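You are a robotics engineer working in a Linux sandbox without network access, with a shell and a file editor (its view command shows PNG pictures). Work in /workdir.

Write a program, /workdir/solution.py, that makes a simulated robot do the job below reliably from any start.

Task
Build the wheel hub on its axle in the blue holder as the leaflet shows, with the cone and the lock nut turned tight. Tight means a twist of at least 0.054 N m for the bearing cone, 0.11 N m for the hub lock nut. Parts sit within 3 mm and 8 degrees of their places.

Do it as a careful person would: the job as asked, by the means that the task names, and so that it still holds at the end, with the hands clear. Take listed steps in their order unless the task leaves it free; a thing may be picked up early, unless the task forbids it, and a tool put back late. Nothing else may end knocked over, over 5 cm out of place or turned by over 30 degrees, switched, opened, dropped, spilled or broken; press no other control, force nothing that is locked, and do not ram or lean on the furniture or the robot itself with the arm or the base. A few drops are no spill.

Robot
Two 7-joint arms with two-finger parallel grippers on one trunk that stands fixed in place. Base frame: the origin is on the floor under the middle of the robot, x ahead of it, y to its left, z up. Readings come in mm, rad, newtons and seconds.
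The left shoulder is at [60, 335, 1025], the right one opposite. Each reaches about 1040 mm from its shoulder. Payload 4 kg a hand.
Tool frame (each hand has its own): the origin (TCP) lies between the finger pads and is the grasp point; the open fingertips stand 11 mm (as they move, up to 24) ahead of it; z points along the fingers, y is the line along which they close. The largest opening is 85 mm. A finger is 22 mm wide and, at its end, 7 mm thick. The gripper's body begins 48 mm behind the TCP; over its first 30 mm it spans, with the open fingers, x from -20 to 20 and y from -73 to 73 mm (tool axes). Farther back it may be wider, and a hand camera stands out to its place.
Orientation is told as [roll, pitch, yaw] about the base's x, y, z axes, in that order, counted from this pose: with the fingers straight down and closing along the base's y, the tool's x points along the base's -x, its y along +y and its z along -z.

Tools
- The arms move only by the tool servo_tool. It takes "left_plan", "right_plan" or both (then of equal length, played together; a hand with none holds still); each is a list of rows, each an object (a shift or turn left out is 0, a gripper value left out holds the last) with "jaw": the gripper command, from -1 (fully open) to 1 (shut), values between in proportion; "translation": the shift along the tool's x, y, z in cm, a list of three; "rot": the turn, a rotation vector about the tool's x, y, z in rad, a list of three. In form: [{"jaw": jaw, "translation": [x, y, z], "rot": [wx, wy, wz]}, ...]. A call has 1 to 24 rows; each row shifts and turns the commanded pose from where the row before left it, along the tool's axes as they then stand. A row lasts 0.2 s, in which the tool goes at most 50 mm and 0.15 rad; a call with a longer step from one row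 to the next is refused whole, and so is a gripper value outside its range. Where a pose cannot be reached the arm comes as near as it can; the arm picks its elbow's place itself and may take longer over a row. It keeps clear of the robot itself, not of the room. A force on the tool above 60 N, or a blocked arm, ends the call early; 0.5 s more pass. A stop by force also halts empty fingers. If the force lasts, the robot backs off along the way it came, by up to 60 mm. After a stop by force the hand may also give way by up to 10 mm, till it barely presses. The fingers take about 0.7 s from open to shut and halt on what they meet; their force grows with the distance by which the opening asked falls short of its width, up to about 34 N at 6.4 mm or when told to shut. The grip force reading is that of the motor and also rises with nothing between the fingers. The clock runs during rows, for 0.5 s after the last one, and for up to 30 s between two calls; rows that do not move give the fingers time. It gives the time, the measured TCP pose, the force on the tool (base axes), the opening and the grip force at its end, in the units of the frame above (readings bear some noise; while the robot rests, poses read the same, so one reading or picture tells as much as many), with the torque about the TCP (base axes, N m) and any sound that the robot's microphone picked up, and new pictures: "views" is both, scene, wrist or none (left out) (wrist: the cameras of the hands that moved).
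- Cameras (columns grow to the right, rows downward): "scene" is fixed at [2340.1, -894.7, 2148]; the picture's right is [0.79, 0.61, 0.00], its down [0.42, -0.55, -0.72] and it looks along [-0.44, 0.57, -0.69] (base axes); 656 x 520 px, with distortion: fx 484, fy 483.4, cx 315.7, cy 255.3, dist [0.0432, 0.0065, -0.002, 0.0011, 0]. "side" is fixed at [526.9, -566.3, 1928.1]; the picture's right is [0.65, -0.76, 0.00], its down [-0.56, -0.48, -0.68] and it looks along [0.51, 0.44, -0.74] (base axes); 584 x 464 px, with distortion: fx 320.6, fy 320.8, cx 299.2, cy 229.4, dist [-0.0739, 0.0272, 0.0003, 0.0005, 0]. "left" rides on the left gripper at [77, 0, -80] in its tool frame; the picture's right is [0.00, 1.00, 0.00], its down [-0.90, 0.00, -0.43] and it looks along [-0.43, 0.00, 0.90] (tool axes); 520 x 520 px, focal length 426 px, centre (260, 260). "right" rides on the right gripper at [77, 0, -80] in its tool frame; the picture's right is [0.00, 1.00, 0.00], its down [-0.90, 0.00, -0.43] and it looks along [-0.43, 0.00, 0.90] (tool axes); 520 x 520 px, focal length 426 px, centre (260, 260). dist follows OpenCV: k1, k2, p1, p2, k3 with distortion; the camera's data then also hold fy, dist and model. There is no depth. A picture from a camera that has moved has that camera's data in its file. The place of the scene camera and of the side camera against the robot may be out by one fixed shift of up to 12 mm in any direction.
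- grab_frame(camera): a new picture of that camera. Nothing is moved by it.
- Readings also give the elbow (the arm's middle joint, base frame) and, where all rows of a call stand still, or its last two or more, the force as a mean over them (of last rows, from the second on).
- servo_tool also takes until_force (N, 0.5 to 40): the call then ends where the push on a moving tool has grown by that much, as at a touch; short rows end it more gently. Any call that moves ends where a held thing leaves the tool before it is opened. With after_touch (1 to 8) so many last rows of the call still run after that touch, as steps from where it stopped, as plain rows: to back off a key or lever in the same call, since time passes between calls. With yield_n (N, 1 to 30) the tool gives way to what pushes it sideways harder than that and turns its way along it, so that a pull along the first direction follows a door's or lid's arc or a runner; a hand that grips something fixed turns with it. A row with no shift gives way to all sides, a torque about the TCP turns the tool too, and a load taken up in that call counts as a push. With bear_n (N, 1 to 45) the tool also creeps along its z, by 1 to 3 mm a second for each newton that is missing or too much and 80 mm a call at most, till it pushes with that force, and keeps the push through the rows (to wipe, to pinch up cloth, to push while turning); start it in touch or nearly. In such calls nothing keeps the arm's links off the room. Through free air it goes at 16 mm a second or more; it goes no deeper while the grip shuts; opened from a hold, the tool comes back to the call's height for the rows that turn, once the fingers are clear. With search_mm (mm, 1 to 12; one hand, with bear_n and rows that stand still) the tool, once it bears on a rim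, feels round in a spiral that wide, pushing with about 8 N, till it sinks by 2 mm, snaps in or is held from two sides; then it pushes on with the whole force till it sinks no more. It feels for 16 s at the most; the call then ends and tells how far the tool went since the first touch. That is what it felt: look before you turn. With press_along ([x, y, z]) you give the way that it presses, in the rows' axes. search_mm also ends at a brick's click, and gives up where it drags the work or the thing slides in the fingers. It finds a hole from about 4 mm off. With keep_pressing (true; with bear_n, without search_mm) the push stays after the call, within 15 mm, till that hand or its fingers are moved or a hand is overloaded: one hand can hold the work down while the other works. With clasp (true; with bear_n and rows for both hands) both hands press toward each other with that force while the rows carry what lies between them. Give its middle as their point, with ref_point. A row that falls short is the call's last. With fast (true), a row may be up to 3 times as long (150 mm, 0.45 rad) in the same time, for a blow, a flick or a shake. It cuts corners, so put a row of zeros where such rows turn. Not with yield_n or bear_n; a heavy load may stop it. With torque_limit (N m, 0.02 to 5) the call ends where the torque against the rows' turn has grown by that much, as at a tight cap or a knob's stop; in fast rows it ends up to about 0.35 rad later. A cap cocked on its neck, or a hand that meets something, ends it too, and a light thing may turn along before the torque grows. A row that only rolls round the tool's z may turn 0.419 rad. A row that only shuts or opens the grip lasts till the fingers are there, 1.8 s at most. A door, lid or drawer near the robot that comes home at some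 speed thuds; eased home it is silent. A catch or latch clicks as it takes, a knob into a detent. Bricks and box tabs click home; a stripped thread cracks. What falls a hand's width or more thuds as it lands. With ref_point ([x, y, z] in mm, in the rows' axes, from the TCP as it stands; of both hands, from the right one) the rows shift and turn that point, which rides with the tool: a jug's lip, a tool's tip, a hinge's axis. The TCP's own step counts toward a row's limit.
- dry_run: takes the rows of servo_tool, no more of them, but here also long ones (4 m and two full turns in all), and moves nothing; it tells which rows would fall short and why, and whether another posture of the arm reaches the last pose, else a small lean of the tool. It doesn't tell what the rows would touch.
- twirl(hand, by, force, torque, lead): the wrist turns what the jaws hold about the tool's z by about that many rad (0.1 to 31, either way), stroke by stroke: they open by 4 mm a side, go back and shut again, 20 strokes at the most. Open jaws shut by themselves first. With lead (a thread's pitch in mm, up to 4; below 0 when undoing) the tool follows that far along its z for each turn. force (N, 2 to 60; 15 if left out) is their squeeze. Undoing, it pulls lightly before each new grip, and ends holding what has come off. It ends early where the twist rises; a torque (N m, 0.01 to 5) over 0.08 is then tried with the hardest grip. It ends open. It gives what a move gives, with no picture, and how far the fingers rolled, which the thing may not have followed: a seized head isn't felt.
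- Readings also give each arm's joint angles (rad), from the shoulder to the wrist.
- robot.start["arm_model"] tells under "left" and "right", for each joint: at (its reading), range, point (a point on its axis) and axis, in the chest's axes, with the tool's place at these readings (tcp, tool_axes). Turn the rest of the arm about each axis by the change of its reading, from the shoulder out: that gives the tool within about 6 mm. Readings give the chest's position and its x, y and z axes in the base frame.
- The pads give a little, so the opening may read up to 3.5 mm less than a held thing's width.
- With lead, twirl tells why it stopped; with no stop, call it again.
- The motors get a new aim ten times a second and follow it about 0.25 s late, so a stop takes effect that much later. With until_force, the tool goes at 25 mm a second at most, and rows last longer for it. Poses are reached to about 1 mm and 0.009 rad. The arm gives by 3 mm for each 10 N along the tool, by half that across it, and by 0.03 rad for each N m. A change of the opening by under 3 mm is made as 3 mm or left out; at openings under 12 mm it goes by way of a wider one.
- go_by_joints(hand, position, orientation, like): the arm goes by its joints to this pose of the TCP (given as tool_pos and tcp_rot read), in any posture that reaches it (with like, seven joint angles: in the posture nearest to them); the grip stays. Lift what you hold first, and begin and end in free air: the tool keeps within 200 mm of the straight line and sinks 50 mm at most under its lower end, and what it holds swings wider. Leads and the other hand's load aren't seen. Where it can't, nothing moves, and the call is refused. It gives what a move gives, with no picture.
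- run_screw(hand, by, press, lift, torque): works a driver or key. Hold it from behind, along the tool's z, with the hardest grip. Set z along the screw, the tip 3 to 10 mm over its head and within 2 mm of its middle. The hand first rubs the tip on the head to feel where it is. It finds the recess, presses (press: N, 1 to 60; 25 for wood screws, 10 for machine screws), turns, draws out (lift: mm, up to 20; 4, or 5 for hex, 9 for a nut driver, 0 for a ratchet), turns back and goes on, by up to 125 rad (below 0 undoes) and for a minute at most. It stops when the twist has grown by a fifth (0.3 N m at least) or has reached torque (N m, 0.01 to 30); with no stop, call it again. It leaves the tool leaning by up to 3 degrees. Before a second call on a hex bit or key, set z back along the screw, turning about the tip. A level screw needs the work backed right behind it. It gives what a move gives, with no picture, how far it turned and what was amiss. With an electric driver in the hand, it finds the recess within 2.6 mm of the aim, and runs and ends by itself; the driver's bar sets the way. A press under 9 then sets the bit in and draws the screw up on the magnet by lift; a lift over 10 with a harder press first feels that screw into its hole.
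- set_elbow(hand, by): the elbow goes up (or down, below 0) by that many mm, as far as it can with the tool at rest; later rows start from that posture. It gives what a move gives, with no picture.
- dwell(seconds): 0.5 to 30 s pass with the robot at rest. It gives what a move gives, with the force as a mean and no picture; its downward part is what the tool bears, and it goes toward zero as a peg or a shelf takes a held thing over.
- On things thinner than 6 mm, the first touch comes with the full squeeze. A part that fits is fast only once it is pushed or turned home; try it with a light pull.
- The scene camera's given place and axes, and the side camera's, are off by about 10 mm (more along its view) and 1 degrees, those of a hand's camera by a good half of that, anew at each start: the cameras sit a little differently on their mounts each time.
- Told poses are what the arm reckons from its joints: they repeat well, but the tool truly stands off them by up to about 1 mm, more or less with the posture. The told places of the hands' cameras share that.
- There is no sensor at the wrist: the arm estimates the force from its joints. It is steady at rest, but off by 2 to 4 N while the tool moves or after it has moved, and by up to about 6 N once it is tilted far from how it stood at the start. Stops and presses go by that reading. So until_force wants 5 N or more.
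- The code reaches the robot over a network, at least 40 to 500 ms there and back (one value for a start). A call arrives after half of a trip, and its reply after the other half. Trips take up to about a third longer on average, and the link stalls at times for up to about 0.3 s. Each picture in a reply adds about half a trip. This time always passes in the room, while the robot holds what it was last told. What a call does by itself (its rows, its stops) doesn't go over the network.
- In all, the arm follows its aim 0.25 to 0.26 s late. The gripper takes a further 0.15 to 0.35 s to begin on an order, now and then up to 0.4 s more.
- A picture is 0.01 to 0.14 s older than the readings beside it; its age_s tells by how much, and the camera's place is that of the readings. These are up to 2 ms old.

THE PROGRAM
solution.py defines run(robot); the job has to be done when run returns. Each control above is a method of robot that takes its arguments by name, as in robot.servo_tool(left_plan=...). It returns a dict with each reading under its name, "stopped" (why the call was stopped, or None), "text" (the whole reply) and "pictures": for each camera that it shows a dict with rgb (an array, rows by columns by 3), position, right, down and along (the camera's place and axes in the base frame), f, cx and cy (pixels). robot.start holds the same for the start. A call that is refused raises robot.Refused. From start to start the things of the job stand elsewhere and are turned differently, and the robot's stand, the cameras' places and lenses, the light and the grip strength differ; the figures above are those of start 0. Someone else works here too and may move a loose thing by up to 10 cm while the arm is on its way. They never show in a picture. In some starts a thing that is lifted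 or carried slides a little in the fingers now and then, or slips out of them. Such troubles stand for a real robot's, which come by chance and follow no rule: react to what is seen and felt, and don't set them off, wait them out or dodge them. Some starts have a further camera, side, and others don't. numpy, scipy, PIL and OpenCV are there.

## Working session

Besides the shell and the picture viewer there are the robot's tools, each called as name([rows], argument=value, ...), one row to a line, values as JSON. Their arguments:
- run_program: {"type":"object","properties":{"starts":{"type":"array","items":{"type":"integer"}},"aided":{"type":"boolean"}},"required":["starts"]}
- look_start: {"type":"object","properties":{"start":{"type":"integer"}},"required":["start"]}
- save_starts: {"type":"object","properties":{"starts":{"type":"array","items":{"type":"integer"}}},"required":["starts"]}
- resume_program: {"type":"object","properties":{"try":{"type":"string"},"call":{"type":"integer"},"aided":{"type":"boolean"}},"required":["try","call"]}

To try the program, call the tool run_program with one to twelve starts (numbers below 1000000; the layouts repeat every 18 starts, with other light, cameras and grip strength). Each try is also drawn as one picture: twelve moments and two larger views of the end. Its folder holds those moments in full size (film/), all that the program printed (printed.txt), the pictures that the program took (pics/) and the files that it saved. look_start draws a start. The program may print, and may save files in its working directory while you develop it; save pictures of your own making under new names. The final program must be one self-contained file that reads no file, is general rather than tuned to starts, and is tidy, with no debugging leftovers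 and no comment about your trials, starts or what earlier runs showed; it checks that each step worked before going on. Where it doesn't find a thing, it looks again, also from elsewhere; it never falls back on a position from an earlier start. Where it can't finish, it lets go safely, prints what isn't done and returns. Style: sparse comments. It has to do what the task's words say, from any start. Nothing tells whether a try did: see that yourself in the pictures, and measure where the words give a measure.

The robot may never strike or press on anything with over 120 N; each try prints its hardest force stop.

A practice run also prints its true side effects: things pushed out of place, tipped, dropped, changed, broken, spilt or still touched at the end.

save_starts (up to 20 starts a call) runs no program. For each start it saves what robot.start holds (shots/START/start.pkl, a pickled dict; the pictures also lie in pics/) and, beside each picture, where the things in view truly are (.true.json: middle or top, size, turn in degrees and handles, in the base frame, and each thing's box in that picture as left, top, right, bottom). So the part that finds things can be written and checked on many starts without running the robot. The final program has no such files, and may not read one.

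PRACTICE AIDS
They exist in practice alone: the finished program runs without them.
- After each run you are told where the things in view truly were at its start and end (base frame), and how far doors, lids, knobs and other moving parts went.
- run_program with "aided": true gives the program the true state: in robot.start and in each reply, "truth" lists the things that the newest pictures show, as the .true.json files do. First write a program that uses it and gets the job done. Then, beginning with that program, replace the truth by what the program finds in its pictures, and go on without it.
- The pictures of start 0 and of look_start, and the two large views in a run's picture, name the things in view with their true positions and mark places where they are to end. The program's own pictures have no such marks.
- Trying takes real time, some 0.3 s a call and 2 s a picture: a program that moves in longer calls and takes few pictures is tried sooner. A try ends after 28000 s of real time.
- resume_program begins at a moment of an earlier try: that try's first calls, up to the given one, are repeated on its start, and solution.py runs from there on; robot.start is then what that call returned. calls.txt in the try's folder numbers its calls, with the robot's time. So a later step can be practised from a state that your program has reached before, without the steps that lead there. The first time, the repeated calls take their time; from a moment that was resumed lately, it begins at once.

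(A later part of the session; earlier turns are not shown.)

```bash
cd /workdir; cat p4_job.py
```

```text
# The job

class Unfinished(Exception):
    pass


class Slipped(Exception):
    pass


class Job:
    def __init__(self, robot):
        self.robot, self.arm, self.camera = robot, Arm(robot, "left"), Camera()
        self.bench = 750.0
        self.fixed, self.stack, self.loose = [], [], {}
        self.held = None

    # Getting about

    def relief(self, margin, without=None):
        cylinders = self.fixed + self.stack
        for part, places in self.loose.items():
            cylinders += [(*p[:2], max(part.radius, 10), p[2] + part.height) for p in places if p is not without]
        return Relief(cylinders, self.bench, margin)

    def check_hold(self):
        if self.held and self.arm.opening < 2 * self.held.radius - 4.5:
            raise Slipped

    def travel(self, pos, yaw, tilt):
        """Goes to the pose, rising over what stands in the way."""
        arm, relief, points = self.arm, self.relief(16), hand_points(self.arm.opening)
        if self.held:
            points = np.vstack([points, self.foot + grid([self.held.radius + 6] * 2 + [0], 5) @ self.part_axes.T])
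        n = int(max(apart(pos, arm.aim) / 10, abs(yaw - arm.yaw) / 0.07, abs(tilt - arm.tilt) / 0.07)) + 2
        path, yaws, tilts = (np.linspace(a, b, n) for a, b in ((arm.aim, pos), (arm.yaw, yaw), (arm.tilt, tilt)))
        need = np.array([relief.lowest(p, points @ attitude(y, t).T) + 14 for p, y, t in zip(path, yaws, tilts)])
        steps = np.abs(np.arange(n) - np.arange(n)[:, None])
        path[:, 2] = np.maximum(path[:, 2], (need - 12 * np.maximum(steps - 2, 0)).max(1))
        poses = [(path[i], yaws[i], tilts[i]) for i in sorted({*range(0, n, 2), n - 1})] + [(pos, yaw, tilt)]
        if path[0, 2] > arm.aim[2] + 10:
            arm.follow(poses[:1], 25)
            self.check_hold()
        arrived = arm.follow(poses[1:])
        self.check_hold()
        return arrived

    def picture(self):
        return View(self.robot.grab_frame(camera="left")["pictures"]["left"], self.camera, self.arm.opening)

    def look(self, eye, yaw, tilt):
        """A picture with the camera at `eye`, or as little above it as is safe."""
        axes = attitude(yaw, tilt)
        pos = eye - axes @ CAMERA_AT
        pos[2] = max(pos[2], self.relief(16).lowest(pos, hand_points(self.arm.opening) @ axes.T) + 14)
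        self.travel(pos, yaw, tilt)
        return self.picture()

    def inspect(self, target, yaw, tilt, distance=170):
        """Two close pictures of a point, from the left and the right."""
        axes = attitude(yaw, tilt)
        eye = target - axes @ CAMERA_AXES[:, 2] * distance + 40 * heading_vector(yaw) * tilt / LEAN
        return [self.look(eye + side * axes[:, 1], yaw, tilt) for side in (45, -45)]

    def easy_yaw(self, point, tilt):
        return min(outward(point) + np.arange(-2.0, 2.01, 0.25), key=lambda yaw: strain(point, yaw, tilt))

    # Finding things

    def overview(self):
        self.arm.grip(85)
        views = []
        for along in (270, 110, -50, -210):
            eye = self.holder + along * heading_vector(self.heading) + 410 * UP
            views.append(self.look(eye, outward(eye), LEAN))
        return views

    def map_bench(self):
        arm, start = self.arm, self.robot.start
        Arm(self.robot, "right").move([380, -450, 1100])
        views = [View(start["pictures"]["left"], self.camera, arm.opening)]
        arm.move([*arm.aim[:2], max(arm.aim[2], 1055)])
        for angle in (-0.4, 0.4, 1.0, -0.9):
            if spot_holder(views, self.bench):
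                break
            pos = SHOULDER + 600 * heading_vector(angle) + 35 * UP
            arm.move(pos, outward(pos), LEAN)
            views.append(self.picture())
        if not spot_holder(views, self.bench):
            raise Unfinished("the blue holder is not in sight")
        middle, _ = spot_holder(views, self.bench)
        pos = SHOULDER + min(610, apart(middle, SHOULDER)) * heading_vector(outward(middle) - np.pi) + 30 * UP
        for spin in np.array([2.2, 1.1, 0]) * np.sign(arm.yaw - outward(arm.aim)):
            arm.move(pos, outward(pos) + spin, 0)
            views.append(self.picture())
        self.holder, heading = spot_holder(views, self.bench)
        left = outward(self.holder) - np.pi / 2
        self.heading = left + wrap(heading - left, np.pi)
        above = self.overview()
        views += above
        self.bench, agreeing = calibrate(views, self.camera, self.bench)
        if agreeing < 100:
            raise Unfinished("the hand's camera could not be calibrated")
        pixels = np.vstack([v.logs[::4, ::4].reshape(-1, 3) for v in above])
        self.camera.bench_colour = np.median(pixels[pixels[:, 1] > 0.15], axis=0)
        self.holder, _ = spot_holder(views, self.bench)
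        for span in (14, 2):
            self.holder, fit = locate(above[1:], HOLDER, self.holder, [span, span, 0], turn(self.heading * UP))
            self.heading = best_turn(above[1:], HOLDER, self.holder, self.heading + np.arange(-0.12, 0.12, 0.01))
        debug("holder", self.holder, fit, np.degrees(self.heading), self.camera.mount, agreeing)
        if fit < 0.2:
            raise Unfinished("the holder's jaws were not made out")
        self.base = self.holder + 27 * UP
        self.fixed = [(*p[:2], 9, p[2] + 12) for p in find_leaflet(views, self.bench, self.heading)]
        debug("leaflet", np.mean(self.fixed, 0))
        plate = self.holder + grid([48, 24, 0], 12) @ turn(self.heading * UP).T
        self.fixed += [(*p[:2], 10, self.bench + 13) for p in plate] + [(*self.holder[:2], 19, self.bench + 49)]
        self.take_stock(above)

    def take_stock(self, views):
        for part in (AXLE, RING, CAGE, SHELL, CONE, SPACER, NUT):
            places = [p for p in find(views, part, self.holder, 420, self.bench) if apart(p, self.holder) > 22]
            self.loose[part] = places[:self.wanted.count(part)]
        debug("stock", {p.name: v for p, v in self.loose.items()})

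    # Picking up

    def grip_pose(self, part, place, yaw, tilt):
        width = 2 * part.radius
        point = np.array([-3 * tilt / LEAN, 0, tip_ahead(width) - {AXLE: 12, SHELL: 11}.get(part, 5)])
        return place + part.grip * UP - attitude(yaw, tilt) @ point

    def plan_grip(self, part, place, tilts, failed, flats=None):
        """The (cost, yaw, tilt) of the best way to take the part."""
        tight, roomy = self.relief(2.5, place), self.relief(9, place)
        points = np.vstack([hand_points(2 * part.radius + gap) for gap in (0, 14)])
        yaws = outward(place) + np.arange(-2.6, 2.61, 0.13)
        if flats is not None:
            yaws = np.unique(np.round(yaws - wrap(yaws + np.pi / 2 - flats, np.pi / 3), 3))
        ways = []
        for yaw, tilt in itertools.product(yaws, tilts):
            pos, riding = self.grip_pose(part, place, yaw, tilt), points @ attitude(yaw, tilt).T
            cost = strain(pos + 25 * UP, yaw, tilt) + 20 * abs(tilt - tilts[0])
            cost += 80 * ramp(tight.lowest(pos, riding) - pos[2], 0, 8) + 15 * ramp(roomy.lowest(pos, riding) - pos[2], -2, 20)
            cost += sum(25 * ramp(abs(yaw - other), 0.7, 0.2) for other in failed)
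            ways.append((cost, yaw, tilt))
        return min(ways)

    def close_look(self, part, place, yaw, tilt):
        """Looks for the part near where it was seen last; gives its place, and the pictures."""
        self.arm.grip(max(60, 2 * part.radius + 24))
        top = place + (110 if part is AXLE else part.face) * UP
        views = self.inspect(top, yaw, tilt, 200 if part is AXLE else 160 + 1.5 * part.radius)
        others = [p for p in self.loose[part] if p is not place] + [self.holder]
        places = [p for p in find(views, part, place, 120, self.bench) if all(apart(p, o) > 22 for o in others)]
        if not places:
            return None, views
        found = min(places, key=lambda p: apart(p, place))
        found[2] = self.bench + LEVELS[np.abs(self.bench + LEVELS - found[2]).argmin()]
        return locate(views, part.outline, found, [2.5, 2.5, 0])[0], views

    def fetch(self, part, tilts):
        """Finds such a part and lifts it."""
        arm, failed = self.arm, []
        for _ in range(8):
            if not self.loose[part]:
                self.take_stock(self.overview())
                continue
            place = min(self.loose[part], key=lambda p: self.plan_grip(part, p, tilts, failed)[0])
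            _, yaw, tilt = self.plan_grip(part, place, tilts, failed)
            found, views = self.close_look(part, place, yaw, tilt)
            debug("close", part.name, place, found)
            if found is None:
                self.loose[part] = []
                continue
            moved = apart(found, place) > 15
            place[:] = found
            if moved:
                continue
            flats = best_turn(views, hexagon(17, 8), place, np.arange(0, np.pi / 3, 0.03)) if part is NUT else None
            cost, yaw, tilt = self.plan_grip(part, place, tilts, failed, flats)
            debug("grip", cost, yaw - outward(place), tilt)
            if part is AXLE:
                block = best_turn(views, rectangle(70, 70, 0), place, self.heading + np.arange(-0.78, 0.78, 0.02))
                self.axle_yaw = yaw + self.heading - block
                debug("block", np.degrees(block))
            if self.take(part, place, yaw, tilt):
                return
            failed.append(yaw)
        raise Unfinished(f"the {part.name} could not be found or picked up")

    def take(self, part, place, yaw, tilt):
        arm, width = self.arm, 2 * part.radius
        pos = self.grip_pose(part, place, yaw, tilt)
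        hover = pos + (part.height - part.grip + 22) * UP
        arm.grip(width + 14)
        if not self.travel(hover, yaw, tilt):
            return False
        arm.settle(np.zeros(3), hover)
        arm.move(arm.aim + pos - hover, step=3, until_force=10)
        debug("down", arm.pos - pos, arm.stopped)
        if arm.pos[2] > pos[2] + 3 or not width - 4 < arm.grip(0) < width + 3:
            debug("missed", arm.opening)
            arm.grip(width + 14)
            arm.move(hover, step=10)
            return False
        self.held, self.foot, self.part_axes = part, arm.axes.T @ (place - arm.pos), arm.axes.T @ turn(yaw * UP)
        self.loose[part] = [p for p in self.loose[part] if p is not place]
        if place[2] > self.bench + 14 or part is AXLE:
            self.fixed.append((*place[:2], 9, self.bench + 26))
        arm.follow([(arm.aim + lift * UP, yaw, tilt) for lift in (2, 5, 9, 14, 20, 27, 35)])
        self.check_hold()
        return True

    def measure_hold(self):
        """Sees how the part really lies in the fingers; gives the tilt of the tool that holds it upright."""
        part, view = self.held, self.picture()
        middle = self.foot + self.part_axes[:, 2] * part.grip
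        fits = []
        for pitch in np.arange(-0.24, 0.241, 0.015 if part is AXLE else 0.04):
            axes = turn([0, pitch, 0]) @ self.part_axes
            guess = view.tcp + view.tool_axes @ (middle - axes[:, 2] * part.grip)
            place, fit = locate([view], part.outline, guess, [6, 1.2, 6], view.tool_axes @ axes)
            shift = np.linalg.norm(place - guess)
            fits.append((fit - 0.25 * abs(pitch) - 0.006 * shift, place, axes, fit, pitch, place - guess))
        _, place, axes, fit, pitch, shift = max(fits, key=lambda f: f[0])
        debug("hold", part.name, fit, pitch, shift, self.arm.opening)
        self.foot, self.part_axes = view.tool_axes.T @ (place - view.tcp), axes
        return np.arctan2(axes[0, 2], -axes[2, 2])

    def foot_now(self):
        return self.arm.pos + self.arm.axes @ self.foot

    def carry(self, goal, yaw, tilt):
        return self.travel(goal - attitude(yaw, tilt) @ self.foot, yaw, tilt)

    def lower(self, goal, step=1.2, force=8):
        """Lowers the held part's foot to the goal, or till it touches; gives how far it stays above."""
        self.arm.move(self.arm.aim + goal - self.foot_now(), step=step, until_force=force)
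        self.check_hold()
        debug("lower", self.foot_now() - goal, self.foot_now()[2] - self.base[2], self.arm.stopped)
        return self.foot_now()[2] - goal[2]

    def wiggle(self, radius):
        """Circles the held part under a light push, so that it finds its seat."""
        arm = self.arm
        round_trip = [radius * t * heading_vector(4 * np.pi * t) for t in np.linspace(0, 1, 20)]
        poses = [(arm.aim + shift, arm.yaw, arm.tilt) for shift in round_trip + [np.zeros(3)]]
        arm.follow(poses, bear_n=6, press_along=(-UP @ arm.aim_axes).tolist())
        arm.resync()
        self.check_hold()
        debug("wiggle", self.foot_now() - self.base, self.arm.stopped)

    def let_go(self, rise):
        width, self.held = 2 * self.held.radius, None
        self.arm.grip(width + 14)
        self.arm.move(self.arm.aim + rise * UP, step=15)

    def engage(self, mouth, yaw, depth):
        """Brings the held part's foot in at `mouth`, by `depth`; raises it and tries round about if it stands on a rim."""
        arm = self.arm
        shifts = [np.zeros(3)] * 2 + [r * heading_vector(a) for r in (1.8, 3.2) for a in np.arange(6) * np.pi / 3]
        for shift in shifts:
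            self.carry(mouth + 20 * UP + 40 * heading_vector(yaw), yaw, arm.tilt)
            tilt = self.measure_hold()
            self.carry(mouth + shift + 4 * UP, yaw, tilt)
            arm.settle(self.foot, mouth + shift + 3 * UP)
            self.check_hold()
            if self.lower(mouth + shift - depth * UP) < depth - 5:
                return
            arm.move(arm.aim + 8 * UP, step=4)
        raise Unfinished(f"the {self.held.name} would not go on")

    # The steps

    def set_axle(self):
        arm = self.arm
        arm.grip(60)
        views = self.inspect(self.holder + 44 * UP, outward(self.holder), 0.0)
        self.holder, fit = locate(views, HOLDER_TOP, self.holder, [3, 3, 0], turn(self.heading * UP))
        self.base = self.holder + 27 * UP
        debug("bore", self.holder, fit)
        self.fetch(AXLE, [0.0])
        yaw = outward(self.holder) + wrap(self.axle_yaw - outward(self.holder), np.pi / 3)
        self.engage(self.base + 17 * UP, yaw, 10)
        for twist in (0.16, 0.16, -0.48, -0.16, -0.16, -0.16, -0.16, -0.16, 0):
            if self.lower(self.base - 3 * UP) < 5.5:
                break
            arm.move(arm.aim + 3 * UP, step=3)
            axes = attitude(arm.yaw + twist, arm.tilt)
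            arm.move(arm.aim + (arm.aim_axes - axes) @ self.foot, arm.yaw + twist)
        else:
            raise Unfinished("the axle's nut would not go between the jaws")
        self.let_go(35)
        self.stack = [(*self.base[:2], 6, self.base[2] + 146), (*self.base[:2], 11, self.base[2] + 45)]
        self.tip = self.base + 146 * UP
        self.view_stack()

    def view_stack(self):
        """Two pictures of the hub, from which the axle's tip is measured anew."""
        self.arm.grip(60)
        views = self.inspect(self.tip - 25 * UP, self.easy_yaw(self.tip, LEAN), LEAN, 185)
        tip, fit = locate(views, tip_outline, self.base + 146 * UP, [3, 3, 3])
        debug("tip", tip - self.base, fit)
        self.tip = tip
        return views

    def on_axis(self, height):
        return self.base + (self.tip - self.base) * [height / 146, height / 146, 0] + height * UP

    def height_of(self, part, views, expected):
        place, fit = locate(views, part.outline, self.on_axis(expected + 3), [3, 3, 7])
        debug("seen", part.name, place - self.on_axis(expected), fit)
        return place[2] - self.base[2]

    def slip_on(self, part, seat, release=None):
        """Puts a part over the axle and lowers it to its seat, or to `release` where the fingers cannot follow."""
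        self.fetch(part, [LEAN] if seat < 45 and part is not SHELL else [LEAN, 0.25, 0.0, 0.65])
        self.engage(self.tip, self.easy_yaw(self.tip, LEAN), 14 if part is SHELL else 10)
        end = release or seat
        if end < 120:
            self.lower(self.on_axis(end + 12), step=4, force=10)
        if self.lower(self.on_axis(end - 2.5)) > 4.5:
            self.wiggle(1.5)
        self.let_go(min(45, 160 - end))
        self.stack.append((*self.base[:2], part.radius + 1, self.base[2] + seat + part.height))
        self.height_of(part, self.view_stack(), seat)

    def screw_down(self, part, seat, torque):
        arm, stops = self.arm, 0
        pos = self.on_axis(seat + part.height - 5.5) + tip_ahead(2 * part.radius) * UP
        arm.grip(2 * part.radius + 12)
        self.travel(pos + 35 * UP, outward(pos), 0.0)
        for _ in range(14):
            arm.move(pos, tilt=0.0, step=8)
            arm.settle(np.zeros(3), pos)
            arm.note(self.robot.twirl(hand="left", by=2 * np.pi, lead=1.0, torque=torque))
            arm.jaw = 1 - 2 * arm.opening / 85
            arm.resync()
            debug("twirl", arm.pos - pos, arm.yaw - outward(pos), arm.opening, arm.stopped, extra(arm.reply))
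            stops = stops + 1 if arm.stopped and "twist" in arm.stopped else 0
            if stops == 2:
                break
        else:
            raise Unfinished(f"the {part.name} did not come tight")
        arm.move(arm.aim + 40 * UP, step=15)
        self.height_of(part, self.view_stack(), seat)

    def build(self):
        self.wanted = [AXLE, RING, CAGE, SHELL, CAGE, RING, CONE, SPACER, NUT]
        self.map_bench()
        self.set_axle()
        self.slip_on(RING, 37)
        self.slip_on(CAGE, 42.5)
        self.slip_on(SHELL, 39.7)
        self.slip_on(CAGE, 96, 110.5)
        self.slip_on(RING, 103, 111.5)
        self.slip_on(CONE, 99)
        self.screw_down(CONE, 95, 0.14)
        self.slip_on(SPACER, 117, 122.5)
        self.slip_on(NUT, 128)
        self.screw_down(NUT, 122, 0.17)


def run(robot):
    Job(robot).build()
```

View /workdir/runs/022_start3/film.png

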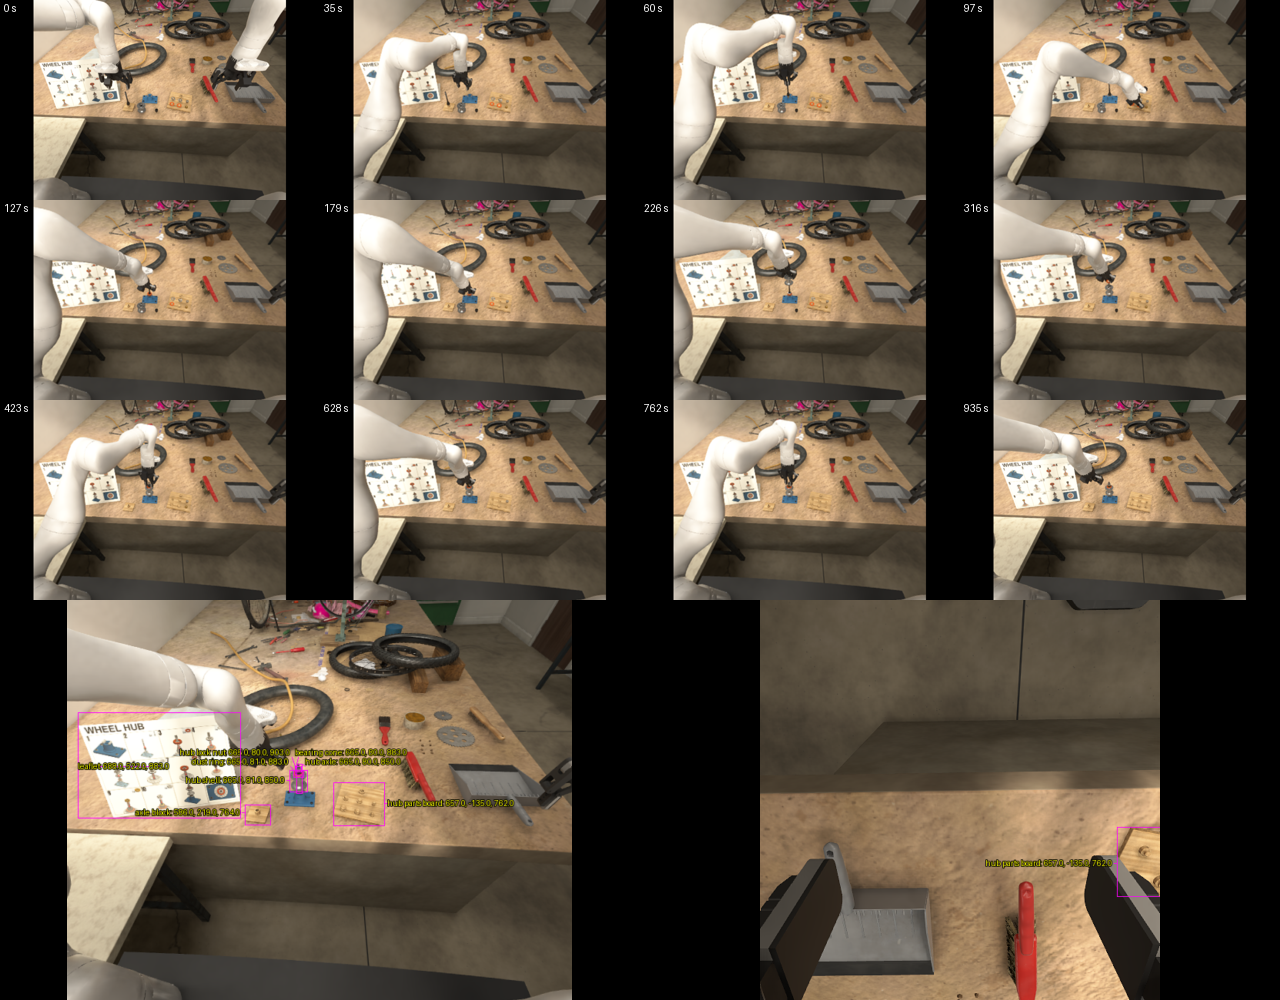

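```bash
cd /workdir; ls runs; ls runs/022_start3 | head -80; du -sh runs; df -h . | tail -1; nproc; free -g
```

```text
002_start3
003_start3
004_start3
005_start3
006_start3
007_start3
008_start3
009_start3
010_start3
011_start3
012_start3
013_start3
014_start3
015_start3
016_start3
017_start3
018_start3
019_start0
019_start1
019_start2
019_start3
019_start4
019_start5
019_start6
019_start7
019_start8
020_start0
020_start1
020_start2
020_start3
020_start4
020_start5
020_start6
020_start7
020_start8
021_start10
021_start11
021_start12
021_start13
021_start14
021_start15
021_start16
021_start17
021_start9
022_start3
calls.txt
film
film.png
pics
printed.txt
solution.py
v004.pkl
v006.pkl
v008.pkl
v011.pkl
v013.pkl
v015.pkl
v017.pkl
v020.pkl
v022.pkl
v025.pkl
v027.pkl
v038.pkl
v047.pkl
v049.pkl
v052.pkl
v054.pkl
v065.pkl
v079.pkl
v081.pkl
v084.pkl
v086.pkl
v097.pkl
v109.pkl
v111.pkl
v114.pkl
v116.pkl
v128.pkl
v142.pkl
v144.pkl
v147.pkl
v149.pkl
v160.pkl
v172.pkl
v174.pkl
v177.pkl
v179.pkl
v188.pkl
v199.pkl
v201.pkl
v204.pkl
v206.pkl
v218.pkl
v229.pkl
v231.pkl
v264.pkl
v266.pkl
v269.pkl
v271.pkl
v282.pkl
v294.pkl
v296.pkl
v299.pkl
v301.pkl
v308.pkl
v320.pkl
v322.pkl
v362.pkl
v364.pkl
837M	runs
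/dev/vda        252G  2.3G   79G   3% /
2
               total        used        free      shared  buff/cache   available
Mem:               3           0           3           0           0           3
Swap:              0           0           0
```

run_program(starts=[1,5,12,16], aided=true)

```text
start 1: the program ran to its end; ended at 1061 s after 371 calls; force stops 0; side effects: none; picture: runs/023_start1/film.png
truly, at the start (base frame, mm): hub axle middle [299.0, 519.0, 833.0], turned -38.0 degrees; dust ring middle [589.0, 417.0, 770.0], turned -59.0 degrees; ball cage middle [632.0, 442.0, 771.0], turned -59.0 degrees; hub shell middle [490.0, 611.0, 783.0], turned -67.0 degrees; ball cage middle [658.0, 400.0, 771.0], turned -59.0 degrees; dust ring middle [615.0, 374.0, 770.0], turned -59.0 degrees; brass spacer middle [641.0, 331.0, 770.0], turned -59.0 degrees; bearing cone middle [369.0, 566.0, 761.0], turned -23.0 degrees; hub lock nut middle [684.0, 357.0, 772.0], turned -59.0 degrees; axle block middle [299.0, 519.0, 764.0], turned -38.0 degrees; hub parts board middle [658.0, 400.0, 762.0], turned -59.0 degrees
truly, at the end (base frame, mm): hub axle middle [450.0, 492.0, 850.0], turned -50.0 degrees; dust ring middle [449.0, 492.0, 816.0], turned -49.0 degrees; ball cage middle [450.0, 492.0, 823.0], turned -52.0 degrees; hub shell middle [450.0, 492.0, 850.0], turned -81.0 degrees; ball cage middle [450.0, 492.0, 876.0], turned -108.0 degrees; dust ring middle [450.0, 492.0, 883.0], turned -150.0 degrees; brass spacer middle [449.0, 492.0, 897.0], turned -50.0 degrees; bearing cone middle [450.0, 492.0, 883.0], turned 112.0 degrees; hub lock nut middle [450.0, 492.0, 903.0], turned -113.0 degrees; axle block middle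 [300.0, 519.0, 764.0], turned -38.0 degrees; leaflet middle [183.0, 831.0, 883.0], turned -37.0 degrees; hub parts board middle [658.0, 400.0, 762.0], turned -59.0 degrees
0.25] 0.418
[276 696s] cand brass spacer [642.12 331.25 765.65] 0.644 0.644 2
[276 696s] close brass spacer [641.42 332.27 768.25] [641.27 330.9  768.45]
[276 696s] grip 1.312 0.65 0.47
[283 709s] down [-0.16  0.95  0.41] None
[287 718s]    T brass spacer [424.0, 462.0, 944.0] -45.0 0 [941.0, 946.0]
[287 718s] hold brass spacer 0.754 0.0 [-0.95 -0.14 -2.7 ] 18.0
[293 729s] lower [-0.45 -0.39  0.4 ] 134.195 None
[294 732s] lower [ 0.    0.2  -0.21] 119.791 None
[299 740s]    T ball cage [450.0, 492.0, 876.0] -102.0 1 [872.0, 880.0]
[299 740s]    T dust ring [450.0, 492.0, 883.0] -144.0 1 [880.0, 886.0]
[299 740s]    T brass spacer [449.0, 492.0, 897.0] -48.0 0 [894.0, 899.0]
[301 743s] tip [  0.85   1.05 142.75] 0.559
[301 743s] seen brass spacer [ 0.17  0.47 -0.85] 0.509
[304 750s]    T dustpan [990.0, 28.0, 782.0] 45.0 0 [750.0, 814.0]
[306 753s] cand lock nut [684.36 356.57 767.95] 0.626 0.618 2
[306 753s] close lock nut [684.36 357.27 768.6 ] [684.21 356.57 768.45]
[306 753s] grip 0.986 0.489 0.47
[310 762s] down [0.47 0.5  0.3 ] None
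[314 771s]    T hub lock nut [411.0, 496.0, 944.0] -96.0 0 [940.0, 948.0]
[314 771s] hold lock nut 0.473 0.0 [-0.7   0.09 -0.6 ] 16.8
[320 782s] lower [-0.02 -0.55  0.56] 133.308 None
[321 784s] lower [ 0.35 -0.09  2.2 ] 127.7 None
[326 793s]    T hub lock nut [450.0, 492.0, 909.0] -96.0 0 [905.0, 913.0]
[328 796s] tip [  1.05   0.85 143.2 ] 0.415
[328 796s] seen lock nut [ 0.02  0.02 -2.7 ] 0.314
[336 832s] twirl [-0.26  0.66 -1.86] -3.14 29.2 None ['fingers rolled: 6.283', 'strokes: 3']
[339 867s] twirl [-1.26  0.36 -0.86] -3.142 29.5 None ['fingers rolled: 6.283', 'strokes: 3']
[341 900s] twirl [-0.96  0.36 -0.46] -3.143 29.5 None ['fingers rolled: 6.283', 'strokes: 3']
[345 936s] twirl [-1.56 -0.24 -0.86] -3.14 29.5 None ['fingers rolled: 6.283', 'strokes: 3']
[351 975s] twirl [-0.96 -0.04 -1.26] -3.135 29.5 None ['fingers rolled: 6.283', 'strokes: 3']
[353 1009s] twirl [-0.56  0.56 -0.66] -3.133 29.2 None ['fingers rolled: 6.283', 'strokes: 3']
[359 1030s] twirl [-0.56  0.56 -0.06] -2.749 26.4 the twist at the wrist rose to the torque asked for ['fingers rolled: 0.593', 'strokes: 2']
[365 1049s] twirl [-0.46  0.26  0.54] -2.896 26.4 the twist at the wrist rose to the torque asked for ['fingers rolled: 0.035', 'strokes: 2']
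[369 1058s]    T hub lock nut [450.0, 492.0, 903.0] -113.0 0 [899.0, 907.0]
[371 1061s] tip [  0.55   1.2  144.4 ] 0.383
[371 1061s] seen lock nut [ 0.01 -0.33 -1.55] 0.351
[371 1061s] END 1386.308

start 5: the program crashed; ended at 271 s after 129 calls; force stops 0; side effects: none; picture: runs/023_start5/film.png
truly, at the start (base frame, mm): hub axle middle [700.0, 214.0, 833.0], turned -112.0 degrees; dust ring middle [676.0, -70.0, 770.0], turned -70.0 degrees; ball cage middle [723.0, -53.0, 771.0], turned -70.0 degrees; hub shell middle [566.0, 130.0, 783.0], turned 164.0 degrees; ball cage middle [740.0, -100.0, 771.0], turned -70.0 degrees; dust ring middle [692.0, -117.0, 770.0], turned -70.0 degrees; brass spacer middle [709.0, -164.0, 770.0], turned -70.0 degrees; bearing cone middle [698.0, 79.0, 771.0], turned 30.0 degrees; hub lock nut middle [756.0, -148.0, 772.0], turned -70.0 degrees
truly, at the end (base frame, mm): hub axle middle [665.0, 80.0, 850.0], turned -150.0 degrees; dust ring middle [666.0, 79.0, 816.0], turned -69.0 degrees; ball cage middle [665.0, 80.0, 823.0], turned -68.0 degrees; hub shell middle [565.0, 132.0, 783.0], turned 158.0 degrees; dust ring middle [693.0, -117.0, 770.0], turned -70.0 degrees; brass spacer middle [709.0, -164.0, 770.0], turned -70.0 degrees; bearing cone middle [698.0, 79.0, 771.0], turned 30.0 degrees; axle block middle [700.0, 215.0, 764.0], turned -112.0 degrees; hub parts board middle [740.0, -100.0, 762.0], turned -70.0 degrees; leaflet middle [678.0, 557.0, 883.0], turned -72.0 degrees
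0 0.47
[93 192s] down [ 0.34 -0.09  0.48] None
[98 202s]    T ball cage [627.0, 96.0, 946.0] -64.0 1 [942.0, 950.0]
[98 202s]    T dust ring [693.0, -117.0, 770.0] -70.0 0 [768.0, 773.0]
[98 202s] hold ball cage 0.484 -0.04 [ 0.63 -0.64 -0.49] 27.2
[104 214s] lower [-0.35 -0.48  0.26] 136.164 None
[105 220s] lower [-0.15 -0.37 -0.14] 54.364 None
[106 223s] lower [-0.08 -0.73  6.42] 46.418 stopped in row 12 (left hand): the force on the tool changed by as much as was asked; the commanded pose now lies on the row's line, as far along as the tool got
[107 228s] wiggle [ 1.08 -1.66 46.1 ] None
[112 239s] SHORT [-0.6   0.38 -4.03] -0.002 -0.006 [ 0.51  0.41  0.03  1.7   0.05  0.57 -0.12]
[113 239s]    T hub axle [665.0, 80.0, 850.0] -150.0 0 [777.0, 923.0]
[113 239s]    T dust ring [666.0, 79.0, 816.0] -69.0 0 [814.0, 819.0]
[113 239s]    T ball cage [665.0, 80.0, 823.0] -68.0 2 [819.0, 827.0]
[115 242s] tip [  0.85  -0.7  145.65] 0.57
[115 242s] seen ball cage [0.02 0.14 3.3 ] 0.542
[120 252s] cand hub shell [566.2  130.72 749.99] 0.547 0.533 2
[120 252s] close hub shell [566.05 131.37 750.84] [566.2  130.72 749.89]
[120 252s] grip 1.302 0.65 0.47
[127 266s] down [0.27 0.42 0.52] None
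[129 271s] STOP servo_tool stopped in row 7 (left hand): the held thing left the tool; the commanded pose is now the measured one
[129 271s] SHORT [-0.08  0.12 -0.81] 0.004 0.005 [ 0.94  0.66  0.55  1.87  0.03  0.35 -0.84]
[129 271s] END 228.22
Traceback (most recent call last):
  File "solution.py", line 872, in run
    try: _run(_Robot(robot))
         ~~~~^^^^^^^^^^^^^^^
  File "solution.py", line 826, in run
    Job(robot).build()
    ~~~~~~~~~~~~~~~~^^
  File "solution.py", line 815, in build
    self.slip_on(SHELL, 39.7)
    ~~~~~~~~~~~~^^^^^^^^^^^^^
  File "solution.py", line 778, in slip_on
    self.fetch(part, [LEAN] if seat < 45 and part is not SHELL else [LEAN, 0.25, 0.0, 0.65])
    ~~~~~~~~~~^^^^^^^^^^^^^^^^^^^^^^^^^^^^^^^^^^^^^^^^^^^^^^^^^^^^^^^^^^^^^^^^^^^^^^^^^^^^^^
  File "solution.py", line 647, in fetch
    if self.take(part, place, yaw, tilt):
       ~~~~~~~~~^^^^^^^^^^^^^^^^^^^^^^^^
  File "solution.py", line 672, in take
    self.check_hold()
    ~~~~~~~~~~~~~~~^^
  File "solution.py", line 488, in check_hold
    raise Slipped
<run_path>.Slipped

start 12: the program ran to its end; ended at 1059 s after 348 calls; force stops 0; side effects: none; picture: runs/023_start12/film.png
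truly, at the start (base frame, mm): hub axle middle [583.0, 278.0, 833.0], turned -93.0 degrees; dust ring middle [573.0, -74.0, 770.0], turned -89.0 degrees; ball cage middle [623.0, -73.0, 771.0], turned -89.0 degrees; hub shell middle [814.0, -62.0, 783.0], turned -94.0 degrees; ball cage middle [623.0, -123.0, 771.0], turned -89.0 degrees; dust ring middle [573.0, -124.0, 770.0], turned -89.0 degrees; brass spacer middle [574.0, -174.0, 770.0], turned -89.0 degrees; bearing cone middle [773.0, 30.0, 761.0], turned 170.0 degrees; hub lock nut middle [624.0, -173.0, 772.0], turned -89.0 degrees; axle block middle [583.0, 278.0, 764.0], turned -93.0 degrees; hub parts board middle [623.0, -123.0, 762.0], turned -89.0 degrees; hand brush middle [750.0, -350.0, 789.0], turned 5.0 degrees; leaflet middle [743.0, 461.0, 883.0], turned -87.0 degrees
truly, at the end (base frame, mm): hub axle middle [665.0, 80.0, 850.0], turned -93.0 degrees; dust ring middle [664.0, 80.0, 883.0], turned -37.0 degrees; hub shell middle [664.0, 80.0, 850.0], turned -97.0 degrees; brass spacer middle [665.0, 80.0, 897.0], turned -66.0 degrees; bearing cone middle [665.0, 80.0, 883.0], turned -16.0 degrees; hub lock nut middle [665.0, 80.0, 903.0], turned -63.0 degrees; axle block middle [583.0, 278.0, 764.0], turned -93.0 degrees; hub parts board middle [622.0, -124.0, 762.0], turned -89.0 degrees; leaflet middle [743.0, 461.0, 883.0], turned -87.0 degrees
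5  767.81]
[270 704s] grip 0.0 -0.0 0.47
[274 714s] down [ 0.17 -0.1  -0.55] None
[278 723s]    T brass spacer [628.0, 95.0, 944.0] -70.0 0 [941.0, 947.0]
[278 723s]    T hub parts board [622.0, -124.0, 762.0] -89.0 0 [750.0, 774.0]
[278 723s] hold brass spacer 0.79 0.0 [ 0.2 -0.4 -3.3] 17.8
[283 733s] lower [ 0.04  0.11 -0.61] 134.193 None
[284 737s] lower [ 0.7  -0.09 -0.01] 119.993 None
[289 745s]    T brass spacer [665.0, 80.0, 897.0] -68.0 0 [894.0, 899.0]
[291 748s] tip [  0.    -0.15 144.1 ] 0.646
[291 748s] seen brass spacer [ 0.65 -0.35 -1.5 ] 0.568
[296 758s] cand lock nut [ 621.88 -173.26  767.21] 0.709 0.674 2
[296 758s] close lock nut [ 622.38 -172.56  767.61] [ 621.73 -173.11  767.81]
[296 758s] grip 0.595 -0.295 0.47
[302 771s] down [ 0.13  0.67 -0.76] None
[306 780s]    T hub lock nut [629.0, 94.0, 944.0] -53.0 0 [940.0, 948.0]
[306 780s] hold lock nut 0.505 0.0 [ 0.71 -0.13  1.65] 16.6
[309 787s] lower [ 0.23 -0.38  0.14] 134.244 None
[310 790s] lower [ 0.49 -0.05  3.96] 129.457 None
[312 794s] SHORT [-0.9 -0.1 -5.1] 0.0 0.0 [ 0.35  0.58 -0.06  1.49  0.06  0.61 -0.04]
[315 799s]    T dust ring [664.0, 80.0, 883.0] -39.0 1 [880.0, 886.0]
[315 799s]    T ball cage [664.0, 80.0, 876.0] -104.0 1 [872.0, 880.0]
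[315 799s]    T brass spacer [664.0, 80.0, 897.0] -66.0 0 [894.0, 899.0]
[315 799s]    T bearing cone [664.0, 80.0, 883.0] -18.0 0 [872.0, 894.0]
[315 799s]    T hub lock nut [664.0, 80.0, 909.0] -53.0 0 [905.0, 913.0]
[317 802s] tip [ -0.15   0.   144.45] 0.612
[317 802s] seen lock nut [-0.5  0.3 -0.9] 0.385
[325 848s] twirl [ 0.05  0.51 -0.92] -0.005 25.5 None ['fingers rolled: 6.283', 'strokes: 4']
[331 888s] twirl [0.25 1.11 0.08] -0.003 25.9 None ['fingers rolled: 6.283', 'strokes: 4']
[334 924s] twirl [ 0.75  0.21 -1.02] -0.004 25.9 None ['fingers rolled: 6.283', 'strokes: 4']
[336 958s] twirl [ 1.05  1.31 -0.62] -0.002 25.9 None ['fingers rolled: 6.283', 'strokes: 4']
[338 992s] twirl [ 0.35  1.11 -1.12] -0.007 25.9 None ['fingers rolled: 6.283', 'strokes: 4']
[340 1025s] twirl [ 1.25  0.51 -0.62] -2.454 25.9 the twist at the wrist rose to the torque asked for ['fingers rolled: 5.428', 'strokes: 4']
[342 1047s] twirl [ 0.35 -0.29  0.18] 0.483 29.2 the twist at the wrist rose to the torque asked for ['fingers rolled: 0.035', 'strokes: 2']
[346 1055s]    T hub lock nut [665.0, 80.0, 903.0] -63.0 0 [899.0, 907.0]
[348 1058s] tip [ -0.15   0.   145.1 ] 0.597
[348 1058s] seen lock nut [-0.35  0.   -0.25] 0.408
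[348 1058s] END 1331.595

start 16: the program ran to its end; ended at 929 s after 347 calls; force stops 0; side effects: none; picture: runs/023_start16/film.png
truly, at the start (base frame, mm): hub axle middle [602.0, 225.0, 833.0], turned -88.0 degrees; dust ring middle [621.0, -77.0, 770.0], turned -75.0 degrees; ball cage middle [670.0, -64.0, 771.0], turned -75.0 degrees; hub shell middle [725.0, 154.0, 783.0], turned -62.0 degrees; ball cage middle [682.0, -112.0, 771.0], turned -75.0 degrees; dust ring middle [634.0, -125.0, 770.0], turned -75.0 degrees; brass spacer middle [647.0, -174.0, 770.0], turned -75.0 degrees; bearing cone middle [771.0, -168.0, 771.0], turned 139.0 degrees; hub lock nut middle [695.0, -161.0, 772.0], turned -75.0 degrees; axle block middle [602.0, 225.0, 764.0], turned -88.0 degrees; hub parts board middle [682.0, -112.0, 762.0], turned -75.0 degrees; hand brush middle [750.0, -350.0, 789.0], turned 5.0 degrees
truly, at the end (base frame, mm): hub axle middle [665.0, 80.0, 850.0], turned -95.0 degrees; dust ring middle [666.0, 80.0, 883.0], turned -83.0 degrees; hub shell middle [666.0, 81.0, 850.0], turned -60.0 degrees; brass spacer middle [666.0, 80.0, 897.0], turned -56.0 degrees; bearing cone middle [665.0, 80.0, 883.0], turned 115.0 degrees; hub lock nut middle [665.0, 80.0, 903.0], turned -83.0 degrees; axle block middle [602.0, 225.0, 764.0], turned -88.0 degrees; hub parts board middle [683.0, -112.0, 762.0], turned -75.0 degrees; leaflet middle [754.0, 541.0, 883.0], turned -82.0 degrees
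.5   0.  144.1] 0.556
[258 580s] seen bearing cone [ 0.51 -0.15 -0.75] 0.425
[263 588s] cand brass spacer [ 647.15 -172.89  766.92] 0.684 0.684 2
[263 588s] close brass spacer [ 647.2  -171.54  767.12] [ 646.65 -172.54  768.12]
[263 588s] grip 0.0 -0.0 0.47
[268 598s] down [ 0.4  -0.43  0.34] None
[272 606s]    T brass spacer [629.0, 96.0, 944.0] -57.0 0 [941.0, 946.0]
[272 606s] hold brass spacer 0.765 0.0 [-0.12 -0.27 -2.9 ] 17.8
[278 616s] lower [-0.63  0.18 -0.89] 133.21 None
[279 618s] lower [-0.34 -0.62 -0.49] 119.51 None
[284 626s]    T brass spacer [665.0, 80.0, 897.0] -54.0 0 [894.0, 899.0]
[286 628s] tip [  0.5    0.   143.65] 0.635
[286 628s] seen brass spacer [-0.14 -0.35 -1.95] 0.553
[291 636s] cand lock nut [ 695.55 -159.71  767.72] 0.698 0.665 2
[291 636s] close lock nut [ 695.2  -159.51  768.02] [ 695.55 -159.71  768.12]
[291 636s] grip 0.26 -0.129 0.47
[296 645s] down [ 0.3  -0.37 -0.47] None
[300 653s]    T hub lock nut [628.0, 96.0, 944.0] -52.0 1 [940.0, 948.0]
[300 653s] hold lock nut 0.458 0.0 [ 0.78 -0.51  2.29] 17.1
[303 659s] lower [ 0.52  0.73 -0.04] 133.612 None
[304 661s] lower [ 0.11 -0.93  4.12] 129.625 None
[309 669s]    T hub lock nut [665.0, 80.0, 909.0] -52.0 0 [905.0, 913.0]
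[311 671s] tip [  1.05  -0.15 143.45] 0.575
[311 671s] seen lock nut [-0.48  0.35 -1.05] 0.38
[317 713s] twirl [-1.15 -0.66 -0.53] 0.001 25.9 None ['fingers rolled: 6.283', 'strokes: 4']
[319 747s] twirl [-1.15  0.04 -1.03] 0.0 25.9 None ['fingers rolled: 6.283', 'strokes: 4']
[324 784s] twirl [-0.85 -0.06 -0.73] -0.006 25.9 None ['fingers rolled: 6.283', 'strokes: 4']
[326 818s] twirl [-0.55  0.04 -0.03] -0.011 25.9 None ['fingers rolled: 6.283', 'strokes: 4']
[332 856s] twirl [-0.25  0.14 -1.93] -0.009 25.9 None ['fingers rolled: 6.283', 'strokes: 4']
[335 891s] twirl [-0.45 -0.56 -0.83] -0.009 25.9 None ['fingers rolled: 6.283', 'strokes: 4']
[339 907s] twirl [-0.75 -0.26 -0.53] -0.381 25.9 the twist at the wrist rose to the torque asked for ['fingers rolled: 0.314', 'strokes: 2']
[341 920s] twirl [-0.15  0.34 -0.13] -0.547 25.9 the twist at the wrist rose to the torque asked for ['fingers rolled: 0.035', 'strokes: 2']
[345 927s]    T dust ring [666.0, 80.0, 883.0] -83.0 0 [880.0, 885.0]
[345 927s]    T brass spacer [666.0, 80.0, 897.0] -56.0 0 [894.0, 899.0]
[345 927s]    T hub lock nut [665.0, 80.0, 903.0] -83.0 0 [899.0, 907.0]
[347 929s] tip [  1.    -0.15 144.3 ] 0.579
[347 929s] seen lock nut [-0.13  0.15 -1.15] 0.394
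[347 929s] END 1300.713
```

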